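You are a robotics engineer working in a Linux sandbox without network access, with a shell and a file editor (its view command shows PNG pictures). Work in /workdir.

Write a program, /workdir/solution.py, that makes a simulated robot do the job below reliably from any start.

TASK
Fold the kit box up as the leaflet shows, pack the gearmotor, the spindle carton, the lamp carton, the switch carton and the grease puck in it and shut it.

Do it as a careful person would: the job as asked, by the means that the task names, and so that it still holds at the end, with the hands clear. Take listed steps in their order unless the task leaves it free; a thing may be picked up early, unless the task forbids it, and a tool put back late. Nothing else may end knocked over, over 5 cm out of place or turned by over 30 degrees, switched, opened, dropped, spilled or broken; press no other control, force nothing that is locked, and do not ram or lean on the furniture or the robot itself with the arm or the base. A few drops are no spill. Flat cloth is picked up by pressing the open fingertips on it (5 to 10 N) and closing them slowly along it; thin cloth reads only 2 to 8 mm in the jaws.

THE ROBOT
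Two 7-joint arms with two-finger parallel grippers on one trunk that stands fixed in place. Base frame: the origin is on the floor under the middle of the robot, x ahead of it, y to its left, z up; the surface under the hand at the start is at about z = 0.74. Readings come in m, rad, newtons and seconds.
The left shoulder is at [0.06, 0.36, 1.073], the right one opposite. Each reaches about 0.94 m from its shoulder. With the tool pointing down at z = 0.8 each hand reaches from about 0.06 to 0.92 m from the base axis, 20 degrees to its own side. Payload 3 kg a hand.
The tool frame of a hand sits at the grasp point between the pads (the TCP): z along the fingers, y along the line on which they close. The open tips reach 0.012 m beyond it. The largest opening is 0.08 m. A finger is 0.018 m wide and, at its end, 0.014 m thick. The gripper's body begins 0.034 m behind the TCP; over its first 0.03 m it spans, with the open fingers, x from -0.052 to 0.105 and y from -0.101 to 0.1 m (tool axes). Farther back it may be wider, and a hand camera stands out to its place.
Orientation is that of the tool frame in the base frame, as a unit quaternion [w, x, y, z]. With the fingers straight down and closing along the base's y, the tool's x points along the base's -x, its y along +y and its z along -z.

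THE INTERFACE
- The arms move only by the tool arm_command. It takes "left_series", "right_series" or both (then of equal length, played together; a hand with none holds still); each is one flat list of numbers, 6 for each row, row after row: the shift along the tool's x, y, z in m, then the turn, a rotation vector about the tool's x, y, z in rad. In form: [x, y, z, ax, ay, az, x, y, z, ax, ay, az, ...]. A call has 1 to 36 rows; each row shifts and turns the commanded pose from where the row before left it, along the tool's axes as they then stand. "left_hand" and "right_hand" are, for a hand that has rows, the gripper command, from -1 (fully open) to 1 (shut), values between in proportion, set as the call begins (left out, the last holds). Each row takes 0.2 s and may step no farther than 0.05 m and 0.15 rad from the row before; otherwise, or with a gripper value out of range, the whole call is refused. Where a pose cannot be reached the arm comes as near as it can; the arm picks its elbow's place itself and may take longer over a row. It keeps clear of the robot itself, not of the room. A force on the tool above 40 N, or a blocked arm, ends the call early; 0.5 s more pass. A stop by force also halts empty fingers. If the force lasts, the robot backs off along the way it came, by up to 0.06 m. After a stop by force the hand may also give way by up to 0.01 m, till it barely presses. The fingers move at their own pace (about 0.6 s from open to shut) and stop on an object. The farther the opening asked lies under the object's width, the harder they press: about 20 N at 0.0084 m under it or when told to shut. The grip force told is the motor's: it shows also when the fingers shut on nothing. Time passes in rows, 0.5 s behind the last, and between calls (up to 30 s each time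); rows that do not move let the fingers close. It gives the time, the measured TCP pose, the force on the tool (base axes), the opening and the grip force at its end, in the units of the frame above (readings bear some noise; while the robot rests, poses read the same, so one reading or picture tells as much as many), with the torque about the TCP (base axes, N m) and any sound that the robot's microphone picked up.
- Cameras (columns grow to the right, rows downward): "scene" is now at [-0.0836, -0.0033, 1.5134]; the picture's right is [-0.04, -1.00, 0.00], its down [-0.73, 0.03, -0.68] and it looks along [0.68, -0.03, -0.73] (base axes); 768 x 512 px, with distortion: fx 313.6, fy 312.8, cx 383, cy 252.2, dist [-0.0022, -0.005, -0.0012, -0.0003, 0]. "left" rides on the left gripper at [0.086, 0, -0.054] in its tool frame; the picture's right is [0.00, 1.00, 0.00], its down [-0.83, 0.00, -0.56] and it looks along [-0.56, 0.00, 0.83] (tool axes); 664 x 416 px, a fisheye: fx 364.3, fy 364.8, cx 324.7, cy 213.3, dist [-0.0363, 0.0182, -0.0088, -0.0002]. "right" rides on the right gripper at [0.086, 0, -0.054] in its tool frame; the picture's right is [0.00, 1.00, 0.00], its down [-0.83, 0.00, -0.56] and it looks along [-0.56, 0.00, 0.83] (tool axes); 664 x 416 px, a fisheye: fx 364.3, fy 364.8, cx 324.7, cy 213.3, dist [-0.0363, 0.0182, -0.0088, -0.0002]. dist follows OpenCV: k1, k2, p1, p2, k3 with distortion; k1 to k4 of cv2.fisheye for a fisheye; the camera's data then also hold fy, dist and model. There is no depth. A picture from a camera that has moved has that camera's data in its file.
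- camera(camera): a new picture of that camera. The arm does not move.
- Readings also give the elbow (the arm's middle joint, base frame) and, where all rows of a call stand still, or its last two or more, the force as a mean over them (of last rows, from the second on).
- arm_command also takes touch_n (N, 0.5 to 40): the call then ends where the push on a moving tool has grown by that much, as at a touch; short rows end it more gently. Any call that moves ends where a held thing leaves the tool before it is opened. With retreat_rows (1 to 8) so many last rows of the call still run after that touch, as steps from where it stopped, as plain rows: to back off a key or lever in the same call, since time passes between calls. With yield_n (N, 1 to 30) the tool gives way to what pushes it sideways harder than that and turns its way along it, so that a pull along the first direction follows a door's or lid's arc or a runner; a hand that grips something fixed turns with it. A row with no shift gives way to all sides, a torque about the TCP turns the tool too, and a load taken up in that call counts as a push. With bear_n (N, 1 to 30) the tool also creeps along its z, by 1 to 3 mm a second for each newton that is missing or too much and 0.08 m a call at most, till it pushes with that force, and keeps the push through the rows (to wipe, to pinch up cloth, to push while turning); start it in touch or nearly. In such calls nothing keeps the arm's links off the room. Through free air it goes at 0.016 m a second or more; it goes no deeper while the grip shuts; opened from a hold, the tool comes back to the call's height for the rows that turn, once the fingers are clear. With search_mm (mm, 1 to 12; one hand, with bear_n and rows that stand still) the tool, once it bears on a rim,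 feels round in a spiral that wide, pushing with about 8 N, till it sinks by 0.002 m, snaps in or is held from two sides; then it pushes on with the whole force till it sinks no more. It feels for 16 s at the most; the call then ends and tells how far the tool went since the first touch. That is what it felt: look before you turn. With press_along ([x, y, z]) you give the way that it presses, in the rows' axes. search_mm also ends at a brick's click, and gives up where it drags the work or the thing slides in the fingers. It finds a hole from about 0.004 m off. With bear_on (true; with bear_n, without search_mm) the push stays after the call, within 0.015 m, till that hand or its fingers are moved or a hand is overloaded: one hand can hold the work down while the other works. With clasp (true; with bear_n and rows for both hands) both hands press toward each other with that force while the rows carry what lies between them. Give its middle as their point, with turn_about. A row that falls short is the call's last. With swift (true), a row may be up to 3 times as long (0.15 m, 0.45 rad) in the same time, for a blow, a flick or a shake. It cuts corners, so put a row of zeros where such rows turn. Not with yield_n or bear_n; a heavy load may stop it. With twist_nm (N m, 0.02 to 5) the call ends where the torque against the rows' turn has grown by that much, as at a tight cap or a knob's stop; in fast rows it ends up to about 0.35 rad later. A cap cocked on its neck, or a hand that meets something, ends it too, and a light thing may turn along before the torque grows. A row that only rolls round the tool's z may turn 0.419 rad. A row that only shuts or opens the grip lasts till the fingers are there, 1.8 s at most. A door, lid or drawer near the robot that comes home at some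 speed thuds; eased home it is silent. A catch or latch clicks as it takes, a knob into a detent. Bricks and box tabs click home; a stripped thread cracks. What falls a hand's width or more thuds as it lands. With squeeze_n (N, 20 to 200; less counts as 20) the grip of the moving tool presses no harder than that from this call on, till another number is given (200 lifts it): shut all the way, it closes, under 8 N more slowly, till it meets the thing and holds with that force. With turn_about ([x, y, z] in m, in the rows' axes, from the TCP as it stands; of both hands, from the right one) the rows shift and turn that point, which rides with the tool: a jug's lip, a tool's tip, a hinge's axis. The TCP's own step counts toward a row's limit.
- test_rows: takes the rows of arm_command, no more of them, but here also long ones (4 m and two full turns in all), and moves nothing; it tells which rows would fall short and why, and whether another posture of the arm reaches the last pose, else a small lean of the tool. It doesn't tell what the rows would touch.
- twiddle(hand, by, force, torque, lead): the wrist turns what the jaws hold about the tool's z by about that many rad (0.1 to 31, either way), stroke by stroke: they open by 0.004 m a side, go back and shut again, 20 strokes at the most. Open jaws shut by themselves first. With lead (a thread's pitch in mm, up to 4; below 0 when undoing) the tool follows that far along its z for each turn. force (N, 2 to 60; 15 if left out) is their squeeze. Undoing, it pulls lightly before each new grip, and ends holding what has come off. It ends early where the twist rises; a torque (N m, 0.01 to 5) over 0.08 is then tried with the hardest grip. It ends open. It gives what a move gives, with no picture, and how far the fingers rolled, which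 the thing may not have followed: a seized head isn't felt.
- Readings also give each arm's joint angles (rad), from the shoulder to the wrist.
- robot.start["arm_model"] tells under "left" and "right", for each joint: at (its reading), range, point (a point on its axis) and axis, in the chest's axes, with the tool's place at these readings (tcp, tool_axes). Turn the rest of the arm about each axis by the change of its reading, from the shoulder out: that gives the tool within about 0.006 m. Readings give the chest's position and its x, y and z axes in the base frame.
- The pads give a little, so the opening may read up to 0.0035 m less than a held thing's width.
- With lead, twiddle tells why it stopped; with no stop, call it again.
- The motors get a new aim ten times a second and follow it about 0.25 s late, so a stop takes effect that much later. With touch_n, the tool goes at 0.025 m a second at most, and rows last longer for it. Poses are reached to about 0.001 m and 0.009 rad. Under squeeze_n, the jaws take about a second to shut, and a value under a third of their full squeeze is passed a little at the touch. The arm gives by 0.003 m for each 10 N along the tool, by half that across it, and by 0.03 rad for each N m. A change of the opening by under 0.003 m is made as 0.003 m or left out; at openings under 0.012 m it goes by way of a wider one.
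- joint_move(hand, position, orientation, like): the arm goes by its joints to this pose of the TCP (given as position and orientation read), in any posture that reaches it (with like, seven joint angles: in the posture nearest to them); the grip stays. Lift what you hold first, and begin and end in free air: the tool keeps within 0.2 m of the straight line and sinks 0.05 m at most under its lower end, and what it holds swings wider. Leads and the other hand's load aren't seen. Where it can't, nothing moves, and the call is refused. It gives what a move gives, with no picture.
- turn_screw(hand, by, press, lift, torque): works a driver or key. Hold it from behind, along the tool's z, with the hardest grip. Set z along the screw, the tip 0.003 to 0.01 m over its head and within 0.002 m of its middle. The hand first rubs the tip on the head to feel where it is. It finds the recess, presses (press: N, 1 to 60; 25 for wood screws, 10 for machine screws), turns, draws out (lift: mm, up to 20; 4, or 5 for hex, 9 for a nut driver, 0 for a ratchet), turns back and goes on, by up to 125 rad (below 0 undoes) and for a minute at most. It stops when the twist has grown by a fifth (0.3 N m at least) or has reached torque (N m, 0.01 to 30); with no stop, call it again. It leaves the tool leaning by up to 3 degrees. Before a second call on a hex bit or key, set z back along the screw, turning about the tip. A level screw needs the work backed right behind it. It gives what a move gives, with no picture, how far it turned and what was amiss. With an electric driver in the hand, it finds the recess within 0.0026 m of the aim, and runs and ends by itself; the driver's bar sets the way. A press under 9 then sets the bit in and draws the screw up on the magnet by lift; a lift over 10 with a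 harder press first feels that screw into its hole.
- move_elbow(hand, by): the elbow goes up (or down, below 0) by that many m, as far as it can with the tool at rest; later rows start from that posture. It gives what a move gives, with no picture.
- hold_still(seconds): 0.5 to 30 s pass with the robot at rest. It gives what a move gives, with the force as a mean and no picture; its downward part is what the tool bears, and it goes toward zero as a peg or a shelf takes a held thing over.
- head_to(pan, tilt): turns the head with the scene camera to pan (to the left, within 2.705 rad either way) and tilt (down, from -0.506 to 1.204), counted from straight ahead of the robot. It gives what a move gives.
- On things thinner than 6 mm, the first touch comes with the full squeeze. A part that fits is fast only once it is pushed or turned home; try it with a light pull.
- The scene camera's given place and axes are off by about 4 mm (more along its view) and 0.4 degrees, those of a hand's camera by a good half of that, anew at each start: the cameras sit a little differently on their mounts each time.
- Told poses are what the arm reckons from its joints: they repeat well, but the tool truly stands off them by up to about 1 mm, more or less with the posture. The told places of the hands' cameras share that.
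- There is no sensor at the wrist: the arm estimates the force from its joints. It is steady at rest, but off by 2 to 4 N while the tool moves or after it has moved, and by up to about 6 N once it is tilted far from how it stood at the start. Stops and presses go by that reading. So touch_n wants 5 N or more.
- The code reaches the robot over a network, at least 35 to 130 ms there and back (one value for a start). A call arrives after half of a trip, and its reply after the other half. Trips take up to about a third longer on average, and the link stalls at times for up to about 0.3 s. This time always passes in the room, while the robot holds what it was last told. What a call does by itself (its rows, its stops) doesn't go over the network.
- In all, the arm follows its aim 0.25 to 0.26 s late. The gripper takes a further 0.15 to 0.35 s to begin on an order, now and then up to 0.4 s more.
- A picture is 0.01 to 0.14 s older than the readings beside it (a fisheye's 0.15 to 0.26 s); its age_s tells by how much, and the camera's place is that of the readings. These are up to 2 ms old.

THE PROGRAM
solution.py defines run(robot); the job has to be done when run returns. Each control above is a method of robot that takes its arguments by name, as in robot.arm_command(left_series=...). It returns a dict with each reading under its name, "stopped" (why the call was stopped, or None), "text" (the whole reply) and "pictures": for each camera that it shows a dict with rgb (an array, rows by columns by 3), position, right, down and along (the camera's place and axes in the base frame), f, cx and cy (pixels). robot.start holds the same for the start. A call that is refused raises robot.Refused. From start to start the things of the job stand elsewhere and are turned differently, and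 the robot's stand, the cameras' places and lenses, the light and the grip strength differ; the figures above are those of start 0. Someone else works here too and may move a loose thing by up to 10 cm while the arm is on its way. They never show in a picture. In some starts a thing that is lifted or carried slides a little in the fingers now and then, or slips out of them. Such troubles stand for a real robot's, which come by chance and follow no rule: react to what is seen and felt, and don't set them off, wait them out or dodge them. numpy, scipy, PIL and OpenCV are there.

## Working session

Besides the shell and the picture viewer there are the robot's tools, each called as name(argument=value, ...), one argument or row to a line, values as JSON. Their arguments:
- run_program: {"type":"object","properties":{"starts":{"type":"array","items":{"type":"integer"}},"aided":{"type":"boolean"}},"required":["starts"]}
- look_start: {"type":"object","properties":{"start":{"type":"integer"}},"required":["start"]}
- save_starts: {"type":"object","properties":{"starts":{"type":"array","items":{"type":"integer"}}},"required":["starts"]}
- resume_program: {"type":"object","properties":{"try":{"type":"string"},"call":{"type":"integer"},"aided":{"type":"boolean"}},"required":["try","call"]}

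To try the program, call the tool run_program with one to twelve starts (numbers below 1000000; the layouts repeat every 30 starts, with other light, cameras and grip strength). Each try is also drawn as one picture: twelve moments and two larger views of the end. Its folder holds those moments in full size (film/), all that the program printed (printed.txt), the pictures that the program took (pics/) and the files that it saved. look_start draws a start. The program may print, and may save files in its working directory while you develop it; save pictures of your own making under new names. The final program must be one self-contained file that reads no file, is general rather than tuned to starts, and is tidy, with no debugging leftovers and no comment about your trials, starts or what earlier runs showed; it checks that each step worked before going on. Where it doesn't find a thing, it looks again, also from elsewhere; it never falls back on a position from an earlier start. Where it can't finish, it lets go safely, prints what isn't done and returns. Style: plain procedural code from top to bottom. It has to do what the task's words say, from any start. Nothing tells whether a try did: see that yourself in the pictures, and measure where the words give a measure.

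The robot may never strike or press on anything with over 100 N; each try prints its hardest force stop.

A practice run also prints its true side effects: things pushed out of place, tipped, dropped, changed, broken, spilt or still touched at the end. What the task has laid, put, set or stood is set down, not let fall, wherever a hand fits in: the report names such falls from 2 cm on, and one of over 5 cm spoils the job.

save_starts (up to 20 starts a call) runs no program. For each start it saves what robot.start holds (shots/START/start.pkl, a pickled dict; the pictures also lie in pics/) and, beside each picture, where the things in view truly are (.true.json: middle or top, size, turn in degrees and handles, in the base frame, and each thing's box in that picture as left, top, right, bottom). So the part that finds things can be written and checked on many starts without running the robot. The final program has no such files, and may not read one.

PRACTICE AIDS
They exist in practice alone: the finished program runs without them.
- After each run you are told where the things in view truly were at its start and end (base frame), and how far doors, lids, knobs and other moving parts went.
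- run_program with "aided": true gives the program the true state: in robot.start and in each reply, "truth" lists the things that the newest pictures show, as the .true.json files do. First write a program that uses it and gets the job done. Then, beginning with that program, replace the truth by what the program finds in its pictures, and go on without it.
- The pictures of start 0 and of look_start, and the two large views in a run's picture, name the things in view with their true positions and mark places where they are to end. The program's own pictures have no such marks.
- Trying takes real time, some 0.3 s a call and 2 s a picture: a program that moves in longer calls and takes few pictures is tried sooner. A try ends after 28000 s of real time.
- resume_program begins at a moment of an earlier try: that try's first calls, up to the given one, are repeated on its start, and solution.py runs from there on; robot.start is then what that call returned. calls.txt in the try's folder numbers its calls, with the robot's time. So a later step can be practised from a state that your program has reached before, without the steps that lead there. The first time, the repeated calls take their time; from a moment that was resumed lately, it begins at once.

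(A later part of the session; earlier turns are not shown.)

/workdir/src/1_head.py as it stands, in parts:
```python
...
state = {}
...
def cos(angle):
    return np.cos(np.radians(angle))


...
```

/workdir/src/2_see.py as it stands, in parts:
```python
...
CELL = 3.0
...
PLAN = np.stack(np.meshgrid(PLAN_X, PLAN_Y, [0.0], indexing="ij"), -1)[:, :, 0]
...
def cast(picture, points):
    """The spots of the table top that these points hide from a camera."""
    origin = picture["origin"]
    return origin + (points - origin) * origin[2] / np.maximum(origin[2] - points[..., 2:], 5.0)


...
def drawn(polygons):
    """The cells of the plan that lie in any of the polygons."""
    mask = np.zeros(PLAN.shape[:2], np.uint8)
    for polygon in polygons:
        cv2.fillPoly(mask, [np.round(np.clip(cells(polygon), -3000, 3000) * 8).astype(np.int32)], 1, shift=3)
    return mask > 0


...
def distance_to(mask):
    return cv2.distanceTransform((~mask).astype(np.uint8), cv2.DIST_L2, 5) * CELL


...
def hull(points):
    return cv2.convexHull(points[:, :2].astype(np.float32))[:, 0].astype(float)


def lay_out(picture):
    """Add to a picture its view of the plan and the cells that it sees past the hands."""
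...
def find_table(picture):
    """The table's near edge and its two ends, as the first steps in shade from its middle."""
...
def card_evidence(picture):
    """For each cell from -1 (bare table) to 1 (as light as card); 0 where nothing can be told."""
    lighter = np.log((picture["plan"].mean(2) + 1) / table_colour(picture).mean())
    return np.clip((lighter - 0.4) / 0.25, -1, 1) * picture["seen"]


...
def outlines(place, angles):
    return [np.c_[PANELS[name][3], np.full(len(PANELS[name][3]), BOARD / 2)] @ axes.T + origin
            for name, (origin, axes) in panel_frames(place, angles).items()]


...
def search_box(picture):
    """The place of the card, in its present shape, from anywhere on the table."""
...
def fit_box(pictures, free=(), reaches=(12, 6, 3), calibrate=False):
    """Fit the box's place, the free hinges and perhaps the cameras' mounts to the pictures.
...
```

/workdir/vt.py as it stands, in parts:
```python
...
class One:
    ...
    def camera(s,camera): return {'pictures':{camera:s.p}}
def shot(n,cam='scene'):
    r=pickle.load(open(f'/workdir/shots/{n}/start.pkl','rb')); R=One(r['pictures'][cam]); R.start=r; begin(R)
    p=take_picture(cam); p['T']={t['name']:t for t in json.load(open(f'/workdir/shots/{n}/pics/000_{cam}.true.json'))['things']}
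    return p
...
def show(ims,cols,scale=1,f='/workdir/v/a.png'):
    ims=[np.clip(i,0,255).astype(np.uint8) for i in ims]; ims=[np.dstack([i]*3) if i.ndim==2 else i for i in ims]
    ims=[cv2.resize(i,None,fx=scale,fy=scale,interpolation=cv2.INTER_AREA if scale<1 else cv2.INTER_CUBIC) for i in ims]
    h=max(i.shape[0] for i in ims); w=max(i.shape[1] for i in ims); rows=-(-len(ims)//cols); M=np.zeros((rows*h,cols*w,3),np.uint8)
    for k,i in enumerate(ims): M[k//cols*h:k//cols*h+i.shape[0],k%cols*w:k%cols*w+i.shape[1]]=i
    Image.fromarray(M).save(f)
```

```bash
cd /workdir; python3 - <<'E'
import json,numpy as np
np.set_printoptions(precision=2,suppress=True,linewidth=200)
for l in open('runs/038_start4/joints.txt'):
    n,tag,ql,qr,*_=json.loads(l)
    if n<75 and tag in('to edge','over','to ear','sweep','off','nudge'): print(n,tag,np.array(ql),np.array(qr))
E
python3 d1.py 560 -110 0 2 farS nearS bears fears | grep -v "^.* fold_panel:5[78]" | cut -c1-170 | head -44
```

```text
2 to edge [ 0.8   0.73 -0.07  1.99 -0.6   0.12  0.84] [0.19 0.9  0.16 1.57 0.21 0.57 0.05]
10 over [ 0.81  0.74 -0.08  1.98 -0.6   0.1   0.85] [ 0.1   0.78  0.26  1.74  0.18  0.81 -0.2 ]
17 to edge [ 0.57  0.66  0.32  2.14 -0.04  0.23  0.89] [-0.34  0.94  0.73  1.8  -0.35  0.84 -2.65]
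25 over [ 0.87  0.69 -0.05  2.05 -0.15  0.06  0.99] [-0.33  0.96  0.71  1.79 -0.36  0.82 -2.65]
34 to ear [0.33 1.04 0.18 1.25 0.1  0.94 0.4 ] [ 0.14  0.55  0.03  2.28 -0.05  0.31  0.21]
35 sweep [0.31 0.86 0.19 1.6  0.12 0.74 0.39] [ 0.15  0.55  0.03  2.28 -0.05  0.31  0.21]
37 sweep [ 0.52  0.89  0.08  1.51 -0.01  0.7   0.59] [ 0.14  0.55  0.03  2.28 -0.05  0.31  0.21]
39 off [0.34 0.71 0.18 1.7  0.1  0.75 0.43] [ 0.15  0.55  0.03  2.28 -0.05  0.3   0.21]
41 to ear [ 0.75  0.52  0.01  2.44 -0.04 -0.07  0.8 ] [ 0.14  0.55  0.03  2.28 -0.05  0.31  0.21]
42 sweep [ 0.55  0.54  0.1   2.35 -0.07  0.03  0.7 ] [ 0.15  0.55  0.03  2.28 -0.05  0.31  0.21]
44 sweep [ 0.62  0.59  0.13  2.1  -0.05  0.4   0.8 ] [ 0.15  0.55  0.03  2.28 -0.05  0.31  0.21]
46 off [ 0.48  0.41  0.17  2.32 -0.02  0.24  0.67] [ 0.15  0.55  0.03  2.28 -0.05  0.31  0.21]
52 to ear [ 0.44  0.68  0.1   1.99 -0.15  0.47  0.67] [0.04 0.85 0.13 1.59 0.13 0.85 0.05]
53 sweep [ 0.44  0.68  0.1   1.99 -0.15  0.47  0.67] [0.01 0.71 0.14 1.85 0.15 0.71 0.01]
55 sweep [ 0.44  0.68  0.1   1.99 -0.15  0.47  0.67] [0.21 0.67 0.07 1.93 0.05 0.53 0.21]
57 off [ 0.44  0.68  0.1   1.99 -0.15  0.47  0.67] [0.02 0.55 0.15 1.98 0.15 0.71 0.03]
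60 nudge [ 0.44  0.68  0.1   1.99 -0.15  0.47  0.67] [ 0.24  0.67  0.04  1.77 -0.04  0.7   0.28]
62 to ear [ 0.44  0.68  0.1   1.99 -0.15  0.47  0.67] [-0.26  0.47  0.6   2.75  0.55 -0.26 -0.31]
63 sweep [ 0.44  0.68  0.1   1.99 -0.15  0.47  0.67] [-0.14  0.44  0.44  2.61  0.65 -0.07 -0.44]
65 sweep [ 0.44  0.68  0.1   1.99 -0.15  0.47  0.67] [ 0.47  0.38 -0.04  2.51  0.36  0.23  0.05]
67 off [ 0.44  0.68  0.1   1.99 -0.15  0.47  0.67] [ 0.14  0.23  0.16  2.61  0.51  0.18 -0.23]
70 nudge [ 0.44  0.68  0.1   1.99 -0.15  0.47  0.67] [ 0.53  0.18 -0.1   2.64  0.07  0.31  0.36]
74 to edge [ 0.55  0.85  0.2   1.68 -0.04  0.5   0.73] [ 0.07  0.52 -0.02  2.3  -0.05  0.31 -1.66]
8 fold_panel:590 aa 66 ha 63 hh 33 tab 16 lim 60 q6 3 err 0  [ 1.   0.8 -0.2  2.   0.2  0.   0.2] [ 0.3  0.9  0.   1.4  0.4  1.  -0.3]
9 fold_panel:602 aa 34 ha 45 hh 15 tab 16 lim 60 q6 3 err 0  [ 1.   0.8 -0.2  2.   0.2  0.   0.2] [ 0.3  0.7  0.1  1.9  0.4  0.6 -0.3]
11 fold_panel:608 aa 51 ha 45 hh 21 tab 16 lim 60 q6 3 err 0  [ 1.   0.8 -0.2  2.   0.2  0.   0.2] [ 0.3  0.8  0.   1.6  0.4  1.  -0.3]
12 let_go:540 aa 103 ha 80 hh 58 tab 16 lim 60 q6 3 err 0  [ 1.1  0.7 -0.2  2.1  0.2  0.1  0.2] [ 0.3  0.8  0.   1.6  0.4  1.  -0.3]
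13 go:11 aa 59 ha 83 hh 50 tab 79 lim 64 q6 12 err 0  [ 0.9  0.  -0.6  2.3  0.   0.8 -1.3] [ 0.2  0.  -0.   2.3  0.   0.8 -1.4]
14 go:11 aa 285 ha 369 hh 999 tab 268 lim 70 q6 80 err 0  [ 0.9  0.  -0.6  2.3  0.   0.8 -1.3] [ 0.2  0.  -0.   2.3  0.   0.8 -1.4]
21 fold_panel:590 aa 44 ha 84 hh 84 tab 17 lim 51 q6 6 err 0  [ 1.1  0.6 -0.1  2.2  0.3 -0.1  0.7] [ 0.1  0.8  0.2  1.8  0.3  0.8 -3. ]
22 fold_panel:602 aa 27 ha 60 hh 25 tab 17 lim 51 q6 0 err 0  [ 0.8  0.7 -0.   2.   0.3  0.2  0.5] [ 0.1  0.8  0.2  1.8  0.3  0.8 -3. ]
24 fold_panel:608 aa 38 ha 61 hh 35 tab 17 lim 61 q6 3 err 0  [ 1.1  0.6 -0.1  2.2  0.3  0.   0.7] [ 0.1  0.8  0.2  1.8  0.3  0.8 -3. ]
25 let_go:540 aa 93 ha 98 hh 93 tab 17 lim 61 q6 3 err 0  [ 1.1  0.6 -0.1  2.2  0.3  0.   0.7] [ 0.1  0.7  0.2  1.8  0.3  0.8 -3. ]
26 go:11 aa 78 ha 113 hh 91 tab 79 lim 58 q6 10 err 0  [ 0.9  0.  -0.7  2.3  0.   0.8 -1.3] [ 0.1  0.   0.1  2.3 -0.   0.8 -1.4]
27 go:11 aa 285 ha 369 hh 999 tab 268 lim 70 q6 80 err 0  [ 0.9  0.  -0.7  2.3  0.   0.8 -1.3] [ 0.1  0.   0.1  2.3 -0.   0.8 -1.4]
29 fold_ears:662 aa 138 ha 139 hh 138 tab 55 lim 64 q6 31 err 0  [ 0.7  0.4 -0.2  2.1  0.1  0.6  0.4] [ 0.2  0.5 -0.   2.3  0.1  0.3  0.2]
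30 fold_ears:663 aa 144 ha 138 hh 140 tab 46 lim 71 q6 29 err 0  [ 0.7  0.4 -0.2  2.1  0.1  0.6  0.4] [ 0.2  0.5 -0.   2.3  0.1  0.3  0.2]
31 sweep_ear:644 aa 139 ha 138 hh 112 tab 36 lim 71 q6 29 err 0  [ 0.5  1.  -0.   1.3  0.3  0.9  0.3] [ 0.2  0.5 -0.   2.3  0.1  0.3  0.2]
32 sweep_ear:645 aa 55 ha 93 hh 33 tab 36 lim 72 q6 29 err 0  [ 0.7  0.9 -0.1  1.5  0.2  0.7  0.4] [ 0.2  0.5 -0.   2.3  0.1  0.3  0.2]
33 sweep_ear:646 aa 56 ha 96 hh 33 tab 46 lim 72 q6 29 err 0  [ 0.5  0.7 -0.   1.7  0.3  0.8  0.3] [ 0.2  0.5 -0.   2.3  0.1  0.3  0.2]
34 sweep_ear:644 aa 103 ha 74 hh 86 tab 36 lim 49 q6 7 err 0  [ 0.8  0.5  0.   2.5  0.3 -0.1  0.5] [ 0.2  0.5 -0.   2.3  0.1  0.3  0.2]
35 sweep_ear:645 aa 73 ha 47 hh 33 tab 36 lim 50 q6 1 err 0  [ 0.8  0.6 -0.1  2.1  0.2  0.4  0.6] [ 0.2  0.5 -0.   2.3  0.1  0.3  0.2]
36 sweep_ear:646 aa 81 ha 51 hh 33 tab 46 lim 69 q6 16 err 0  [ 0.7  0.4 -0.   2.3  0.3  0.2  0.4] [ 0.2  0.5 -0.   2.3  0.1  0.3  0.2]
37 let_go:540 aa 134 ha 80 hh 87 tab 46 lim 69 q6 23 err 0  [ 0.7  0.4 -0.   2.3  0.3  0.2  0.4] [ 0.2  0.5 -0.   2.3  0.   0.3  0.2]
38 go:11 aa 137 ha 90 hh 87 tab 109 lim 63 q6 30 err 0  [ 0.6  0.  -0.3  2.3  0.   0.8 -1.3] [ 0.2  0.  -0.1  2.3  0.   0.8 -1.4]
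39 go:11 aa 286 ha 369 hh 999 tab 268 lim 70 q6 80 err 0  [ 0.6  0.  -0.3  2.3  0.   0.8 -1.3] [ 0.2  0.  -0.1  2.3  0.   0.8 -1.4]
41 fold_ears:662 aa 147 ha 166 hh 148 tab 55 lim 64 q6 46 err 0  [ 0.6  0.6 -0.   2.   0.1  0.5  0.5] [ 0.3  0.3 -0.2  2.4  0.1  0.5  0. ]
42 fold_ears:663 aa 160 ha 189 hh 149 tab 46 lim 65 q6 44 err 0  [ 0.6  0.7 -0.   2.   0.1  0.4  0.5] [ 0.3  0.3 -0.2  2.4  0.1  0.5  0. ]
43 sweep_ear:644 aa 153 ha 154 hh 122 tab 36 lim 65 q6 44 err 0  [ 0.6  0.7 -0.   2.   0.1  0.4  0.5] [ 0.2  0.8 -0.1  1.7  0.3  0.8 -0.1]
44 sweep_ear:645 aa 77 ha 102 hh 41 tab 36 lim 92 q6 44 err 0  [ 0.6  0.7 -0.   2.   0.1  0.4  0.5] [ 0.4  0.7 -0.1  2.   0.3  0.5  0.1]
45 sweep_ear:646 aa 83 ha 105 hh 42 tab 46 lim 98 q6 44 err 0  [ 0.6  0.7 -0.   2.   0.1  0.4  0.5] [ 0.2  0.5 -0.1  2.   0.3  0.7 -0.1]
46 nudge_side:654 aa 72 ha 111 hh 76 tab 46 lim 99 q6 44 err 0  [ 0.6  0.7 -0.   2.   0.1  0.4  0.5] [ 0.4  0.7 -0.1  1.8  0.2  0.7  0.2]
47 nudge_side:655 aa 70 ha 105 hh 52 tab 46 lim 100 q6 44 err 0  [ 0.6  0.7 -0.   2.   0.1  0.4  0.5] [ 0.4  0.7 -0.2  1.8  0.2  0.7  0.2]
48 sweep_ear:644 aa 77 ha 102 hh 46 tab 36 lim 11 q6 2 err 0  [ 0.6  0.7 -0.   2.   0.1  0.4  0.5] [-0.5  0.7  1.   2.6  1.2 -0.5 -1. ]
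49 sweep_ear:645 aa 84 ha 83 hh 41 tab 35 lim 0 q6 29 err 9 BAD [ 0.6  0.7 -0.   2.   0.1  0.4  0.5] [-0.   0.7  0.5  1.9  2.6 -0.6 -2.3]
50 sweep_ear:646 aa 98 ha 89 hh 42 tab 46 lim 0 q6 40 err 5 BAD [ 0.6  0.7 -0.   2.   0.1  0.4  0.5] [-0.3  0.6  0.6  2.1  2.7 -0.5 -2.5]
51 nudge_side:654 aa 47 ha 63 hh 76 tab 46 lim 0 q6 44 err 0 BAD [ 0.6  0.7 -0.   2.   0.1  0.4  0.5] [ 0.1  0.6  0.4  2.1  2.6 -0.5 -2.2]
52 nudge_side:655 aa 48 ha 57 hh 51 tab 46 lim 0 q6 44 err 6 BAD [ 0.6  0.7 -0.   2.   0.1  0.4  0.5] [ 0.1  0.5  0.4  2.1  2.8 -0.6 -2.3]
53 let_go:540 aa 61 ha 57 hh 67 tab 46 lim 0 q6 44 err 0 BAD [ 0.6  0.6 -0.   2.   0.1  0.5  0.5] [ 0.1  0.5  0.4  2.1  2.8 -0.6 -2.3]
54 go:11 aa 65 ha 70 hh 18 tab 109 lim 0 q6 55 err 346 BAD [ 0.4  0.  -0.1  2.3  0.   0.8 -1.3] [-0.8  1.   1.6  1.5  2.3 -0.6 -3.6]
55 go:11 aa 365 ha 293 hh 999 tab 268 lim 0 q6 57 err 346 BAD [ 0.4  0.  -0.1  2.3  0.   0.8 -1.3] [-0.8  1.   1.6  1.5  2.3 -0.6 -3.6]
farS aa ha hh tab lim q6 [35 45 16 17 61  3] err 0 far 194 at y=-98 z=32 low x -546..212 y -296..516
nearS aa ha hh tab lim q6 [28 60 26 18 51  0] err 0 far 154 at y=-40 z=19 low x -546..170 y -296..516
bears aa ha hh tab lim q6 [56 47 33 36 50  1] err 0 far 166 at y=143 z=51 low x -546..157 y -296..516
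fears aa ha hh tab lim q6 [47 57 19 36  0  2] err 346 far 166 at y=-143 z=51 low x -546..157 y -296..516
calls 59 time 162
```

```bash
cd /workdir; cat >> src/2_see.py <<'E'
def box_cover(picture):
    """The cells that the card hides from a camera."""
    return drawn([cast(picture, outline) for outline in outlines(state["box"], state["angles"])])


def find_fixtures(picture):
    """The cells taken or hidden by big light things other than the card, such as the leaflet."""
    light = (card_evidence(picture) > 0) & state["table"] & (distance_to(box_cover(picture)) > 8)
    light = cv2.morphologyEx(light.astype(np.uint8), cv2.MORPH_OPEN, np.ones((5, 5)))
    count, labels, stats, _ = cv2.connectedComponentsWithStats(light)
    state["fixtures"] = drawn([hull(PLAN[labels == k]) for k in range(1, count) if stats[k, cv2.CC_STAT_AREA] * CELL ** 2 > 15000])
    behind = PLAN[state["fixtures"]][:, 0].min(initial=np.inf)
    state["bare"] = state["table"] & (PLAN[..., 0] < behind - 5)


E
cat > y1.py <<'E'
from vt import *
ims=[];L={}
for s in range(30):
    p=shot(s); lay_out(p); find_table(p); state['bare']=state['table']; state['box']=search_box(p); fit_box([p]); T=p['T']['kit box']; tb=np.r_[np.array(T['centre'][:2])*1000,T['yaw']]
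    find_fixtures(p); F=PLAN[state['fixtures']]; e=state['box']-tb; m=1 if cos(tb[2])>0 else -1
    foot=[F[abs(F[:,1]*m-y)<30][:,0].min(initial=999) for y in (-300,-210,-110,0,100,250)]
    print(s,'x0 %d'%state['edge'],'box',tb,'foot-x0',(np.array(foot)-state['edge']).astype(int),'min',F[:,0].min()-state['edge'])
    v=p['plan'].copy(); v[state['fixtures']]*=[1,.5,.5]; v[~state['table']]*=.5; ims.append(v[::-1,::-1])
    L[s]=dict(edge=state['edge'],fix=state['fixtures'],table=state['table'],box=state['box'],T=p['T'])
pickle.dump(L,open('/tmp/lay.pkl','wb'))
show(ims,5,0.5)
E
python3 y1.py
```

```text
0 x0 381 box [569. -83. -26.] foot-x0 [378 381 399 423 618 618] min 378.0
1 x0 327 box [570.  65. 155.] foot-x0 [672 672 459 447 432 417] min 417.0
2 x0 387 box [596. 163. 165.] foot-x0 [411 411 408 408 408 612] min 408.0
3 x0 381 box [565. -38. -26.] foot-x0 [618 618 486 477 471 462] min 462.0
4 x0 381 box [ 568. -111.    3.] foot-x0 [477 462 453 618 618 618] min 453.0
5 x0 477 box [682. -32.  16.] foot-x0 [522 471 468 462 462 522] min 462.0
6 x0 279 box [ 500. -148.   14.] foot-x0 [399 408 417 432 720 720] min 393.0
7 x0 381 box [646. -87.  23.] foot-x0 [459 453 447 441 438 618] min 438.0
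8 x0 423 box [ 558. -183.   -6.] foot-x0 [408 390 414 441 465 576] min 387.0
9 x0 432 box [631.  27. -13.] foot-x0 [567 453 453 465 477 567] min 453.0
10 x0 390 box [565.  -5.  42.] foot-x0 [609 453 447 444 441 609] min 441.0
11 x0 426 box [689. -69.  19.] foot-x0 [573 459 456 456 456 573] min 456.0
12 x0 435 box [676.   9.  -1.] foot-x0 [564 564 468 471 477 564] min 468.0
13 x0 423 box [ 666. -117.   24.] foot-x0 [477 456 435 420 576 576] min 420.0
14 x0 429 box [645. -25.  52.] foot-x0 [570 570 480 462 450 429] min 429.0
15 x0 429 box [619.   3. -24.] foot-x0 [570 570 570 465 465 465] min 465.0
16 x0 324 box [ 472. -198.   13.] foot-x0 [390 357 324 300 675 675] min 300.0
17 x0 474 box [735. -54.   2.] foot-x0 [525 525 477 477 477 480] min 477.0
18 x0 477 box [641. -73.  12.] foot-x0 [522 399 393 390 384 522] min 384.0
19 x0 387 box [557.  -3. -24.] foot-x0 [612 486 459 432 408 612] min 408.0
20 x0 327 box [ 493. -102.   10.] foot-x0 [672 672 459 465 672 672] min 459.0
21 x0 432 box [580.  54. -22.] foot-x0 [567 567 444 438 435 567] min 432.0
22 x0 432 box [ 662. -103.    7.] foot-x0 [567 486 483 477 474 567] min 474.0
23 x0 381 box [600. -57.  -9.] foot-x0 [555 474 468 462 456 618] min 456.0
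24 x0 324 box [528. -38.  15.] foot-x0 [675 468 471 477 483 675] min 468.0
25 x0 381 box [693.  53. 180.] foot-x0 [618 618 471 471 471 471] min 471.0
26 x0 276 box [505. -73.  11.] foot-x0 [723 429 435 444 453 723] min 429.0
27 x0 387 box [ 613. -106.   -4.] foot-x0 [612 612 423 417 414 408] min 408.0
28 x0 387 box [580.  30.  24.] foot-x0 [612 612 450 423 399 369] min 369.0
29 x0 342 box [ 512. -147.  -18.] foot-x0 [441 450 465 483 657 657] min 441.0
```

```bash
cd /workdir; ls
```

```text
blank.py
cam.py
d1.py
fake.py
kin.py
last.sh
lg.sh
lib.py
m.py
mk.sh
mont.py
old
pics
runs
shots
solution.py
src
start0
steps.py
steps_053.py
t2.py
tab.py
v
vt.py
x1.py
y1.py
y2.py
y3.py
```

```bash
cd /workdir; cat src/1_head.py
```

```text
"""Fold the kit box as the leaflet shows, pack the five parts in it and shut it.

Lengths are in mm and angles in degrees. A pose is a pair (position, rotation matrix).

The table frame is the robot's base frame with z counted from the table top. Where the box
lies with its lid toward the robot's right, that frame is mirrored and the hands swap names,
so that the steps always have the lid under the LEFT hand and the front wall under the RIGHT.

The box frame has its origin under the middle of the box's base, y toward the lid and, once
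the box is squared up, x away from the robot.
"""
import re

import cv2
import numpy as np
from scipy.spatial.transform import Rotation

LEFT, RIGHT = HANDS = ("left", "right")
OUTWARD = {LEFT: 1, RIGHT: -1}
TABLE_TOP = 740.0
SHOULDER = np.array([60.0, 360.0, 333.0])
UP = np.array([0.0, 0.0, 1.0])
DOWN = np.diag([-1.0, 1.0, -1.0])

OPEN = 80.0
FINGER = 13.5
TIP = np.array([0.0, 0.0, 12.0])
BOARD = 3.0

state = {}


class Unfinished(Exception):
    """A step that could not be brought about."""


# ---------------------------------------------------------------- geometry

def sin(angle):
    return np.sin(np.radians(angle))


def cos(angle):
    return np.cos(np.radians(angle))


def wrap(angle, period=360.0):
    return (angle + period / 2) % period - period / 2


def heading(angle):
    return np.array([cos(angle), sin(angle), 0.0])


def turn(axis, angle):
    return Rotation.from_rotvec(np.radians(angle) * np.asarray(axis, float)).as_matrix()


def tool(yaw, lean_x=0.0, lean_y=0.0):
    """Fingers down, turned by yaw (0: camera toward the robot), the wrist leaning to +x, +y."""
    return turn([0, 1, 0], lean_x) @ turn([1, 0, 0], -lean_y) @ turn(UP, yaw) @ DOWN


def tip_corner(rotation, direction, opening=0.0):
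    """The part of the fingertips, in tool axes, that lies farthest along a direction."""
    corners = np.array([[x, y * (opening / 2 + FINGER), TIP[2]] for x in (-9, 9) for y in (-1, 1)])
    reach = corners @ (rotation.T @ direction)
    return corners[reach > reach.max() - 0.3].mean(0)


def frame_of(place):
    """The frame of something that lies on the table at (x, y, yaw)."""
    return np.array([place[0], place[1], 0.0]), turn(UP, place[2])


def at(point, rotation, part=(0.0, 0.0, 0.0), place=None):
    """The tool pose that brings a part of the tool to a point given in the box frame."""
    origin, axes = frame_of(state["box"] if place is None else place)
    return origin + axes @ (np.asarray(point, float) - rotation @ np.asarray(part)), axes @ rotation


def where(hand, part=(0.0, 0.0, 0.0)):
    """Where a part of the tool is now, in the box frame."""
    origin, axes = frame_of(state["box"])
    position, rotation = measured(hand)
    return axes.T @ (position + rotation @ np.asarray(part) - origin)


def shifted(pose, shift):
    return pose[0] + np.asarray(shift, float), pose[1]


def between(a, b, share):
    spin = Rotation.from_matrix(a[1].T @ b[1]).as_rotvec()
    return a[0] + (b[0] - a[0]) * share, a[1] @ Rotation.from_rotvec(spin * share).as_matrix()


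# ---------------------------------------------------------------- moving the arms

def arm(hand):
    """The robot's own name for a hand."""
    return hand if state["mirror"][1] > 0 else HANDS[1 - HANDS.index(hand)]


def reading(hand, what):
    return state["reply"][f"{arm(hand)}_{what}"]


def measured(hand):
    mirror = state["mirror"]
    w, x, y, z = reading(hand, "orientation")
    position = np.asarray(reading(hand, "position")) * 1000 * mirror - TABLE_TOP * UP
    return position, Rotation.from_quat([x, y, z, w]).as_matrix() * np.outer(mirror, mirror)


def rows_along(start, path):
    rows = []
    for pose in path:
        rows += list(start[1].T @ (pose[0] - start[0]) / 1000 * state["mirror"])
        spin = Rotation.from_matrix(start[1].T @ pose[1]).as_rotvec()
        rows += list(spin * state["mirror"] * state["mirror"][1])
        start = pose
    return [float(value) for value in rows]


def subdivide(ways, step, spin):
    """Paths of equal length for the hands, through their waypoints, in small enough steps."""
    paths = {hand: [] for hand in ways}
    last = state["aim"]
    for i in range(max(len(way) for way in ways.values())):
        goal = {hand: way[min(i, len(way) - 1)] for hand, way in ways.items()}
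        need = [max(np.linalg.norm(goal[hand][0] - last[hand][0]) / step,
                    np.degrees(Rotation.from_matrix(last[hand][1].T @ goal[hand][1]).magnitude()) / spin)
                for hand in ways]
        count = max(1, int(np.ceil(max(need) - 1e-6)))
        for hand in ways:
            paths[hand] += [between(last[hand], goal[hand], (k + 1) / count) for k in range(count)]
        last = goal
    return paths


def move(goals, openings=None, step=40.0, spin=7.5, retries=3, **options):
    """Take the hands through poses, going on after a brief force peak. True if they got there."""
    ways = {hand: way if isinstance(way, list) else [way] for hand, way in goals.items()}
    options.update({f"{arm(hand)}_hand": float(1 - 2 * opening / OPEN)
                    for hand, opening in (openings or {}).items()})
    paths = subdivide(ways, step, spin)
    while any(paths.values()):
        before = dict(state["aim"])
        series = {f"{arm(hand)}_series": rows_along(before[hand], path[:36]) for hand, path in paths.items()}
        reply = state["reply"] = state["robot"].arm_command(**series, **options)
        state["heard"] += reply["text"]
        if reply["stopped"]:
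            state["aim"] = {hand: measured(hand) for hand in HANDS}
            if not retries or "touch_n" in options or "left the tool" in reply["stopped"]:
                return False
            retries -= 1
            row = re.search(r"row (\d+)", reply["stopped"])
            again = max(0, int(row.group(1)) - 3) if row else 0
            ways = {hand: paths[hand][again:] if hand in paths else [before[hand]] for hand in HANDS}
            paths = subdivide(ways, min(step, 10.0), spin)
        elif "out of reach" in reply["text"]:
            state["aim"].update({hand: measured(hand) for hand in paths})
            return False
        else:
            state["aim"].update({hand: path[:36][-1] for hand, path in paths.items()})
            paths = {hand: path[36:] for hand, path in paths.items()}
    return True


def yaw_of(hand, rotation):
    """The tool's yaw, counted within the range that this hand's wrist covers."""
    middle = -60 * OUTWARD[hand]
    return middle + wrap(np.degrees(np.arctan2(-rotation[0, 1], rotation[1, 1])) - middle)


def travel(goals, height, openings=None, **options):
    """Go up to a height, across and straight down to each hand's pose."""
    ways = {}
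    for hand, goal in goals.items():
        start, end = [shifted(pose, max(0.0, height - pose[0][2]) * UP) for pose in (state["aim"][hand], goal)]
        position, rotation = between(start, end, 0.5)
        yaws = yaw_of(hand, start[1]), yaw_of(hand, end[1])
        if abs(yaws[0] - yaws[1]) > 100:
            rotation = tool(np.mean(yaws))
        apart = [0, 60 * OUTWARD[hand] * (len(goals) - 1), 0]
        ways[hand] = [start, (position + apart, rotation), end, goal]
    return move(ways, openings, **options)


def wait(seconds):
    state["reply"] = state["robot"].hold_still(seconds=seconds)


def straighten_arm(hand):
    """Bring an arm whose elbow has wandered back into an upright plane, the tool staying put."""
    position, rotation = state["aim"][hand]
    mirror = state["mirror"]
    x, y, z, w = Rotation.from_matrix(rotation * np.outer(mirror, mirror)).as_quat().tolist()
    for _ in range(4):
        joints = [float(angle) for angle in reading(hand, "joint angles")]
        if abs(joints[2]) < 0.25:
            return
        try:
            state["reply"] = state["robot"].joint_move(
                hand=arm(hand), position=((position + TABLE_TOP * UP) * mirror / 1000).tolist(), orientation=[w, x, y, z],
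                like=[joints[0] + joints[2], joints[1], 0.0, joints[3], 0.0, joints[5], joints[6]])
        except state["robot"].Refused:
            return
        if state["reply"]["stopped"]:
            state["aim"] = {name: measured(name) for name in HANDS}
            return


def rest_at(poses, height):
    travel(poses, height)
    move(poses, {hand: OPEN for hand in poses})
    for hand in poses:
        straighten_arm(hand)


def parked(hand):
    """High and wide, where the arm hides nothing on the table from the head."""
    return np.array([450.0, 420.0 * OUTWARD[hand], 350.0]), tool(-90 * OUTWARD[hand])


def watching(hand, yaw=None):
    """Over its end of the box, with the camera looking along the box."""
    yaw = -90 * OUTWARD[hand] if yaw is None else yaw
    return at([0, 85 + 255 * OUTWARD[hand], 235], tool(yaw), place=state["station"])


def begin(robot):
    state.clear()
    state.update(robot=robot, reply=robot.start, mirror=np.ones(3), heard="", angles={}, items={},
                 mounts={name: np.zeros(6) for name in HANDS + ("scene",)})
    state["aim"] = {hand: measured(hand) for hand in HANDS}


def take_picture(camera):
    """A picture with its camera's place in the table frame and its axes as columns."""
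    name = arm(camera) if camera in HANDS else camera
    picture = dict(state["robot"].camera(camera=name)["pictures"][name], camera=camera)
    picture["origin"] = np.asarray(picture["position"]) * 1000 * state["mirror"] - TABLE_TOP * UP
    picture["axes"] = (np.array([picture["right"], picture["down"], picture["along"]]) * state["mirror"]).T
    picture["hands"] = {hand: (*measured(hand), reading(hand, "width") * 1000) for hand in HANDS}
    return picture
```

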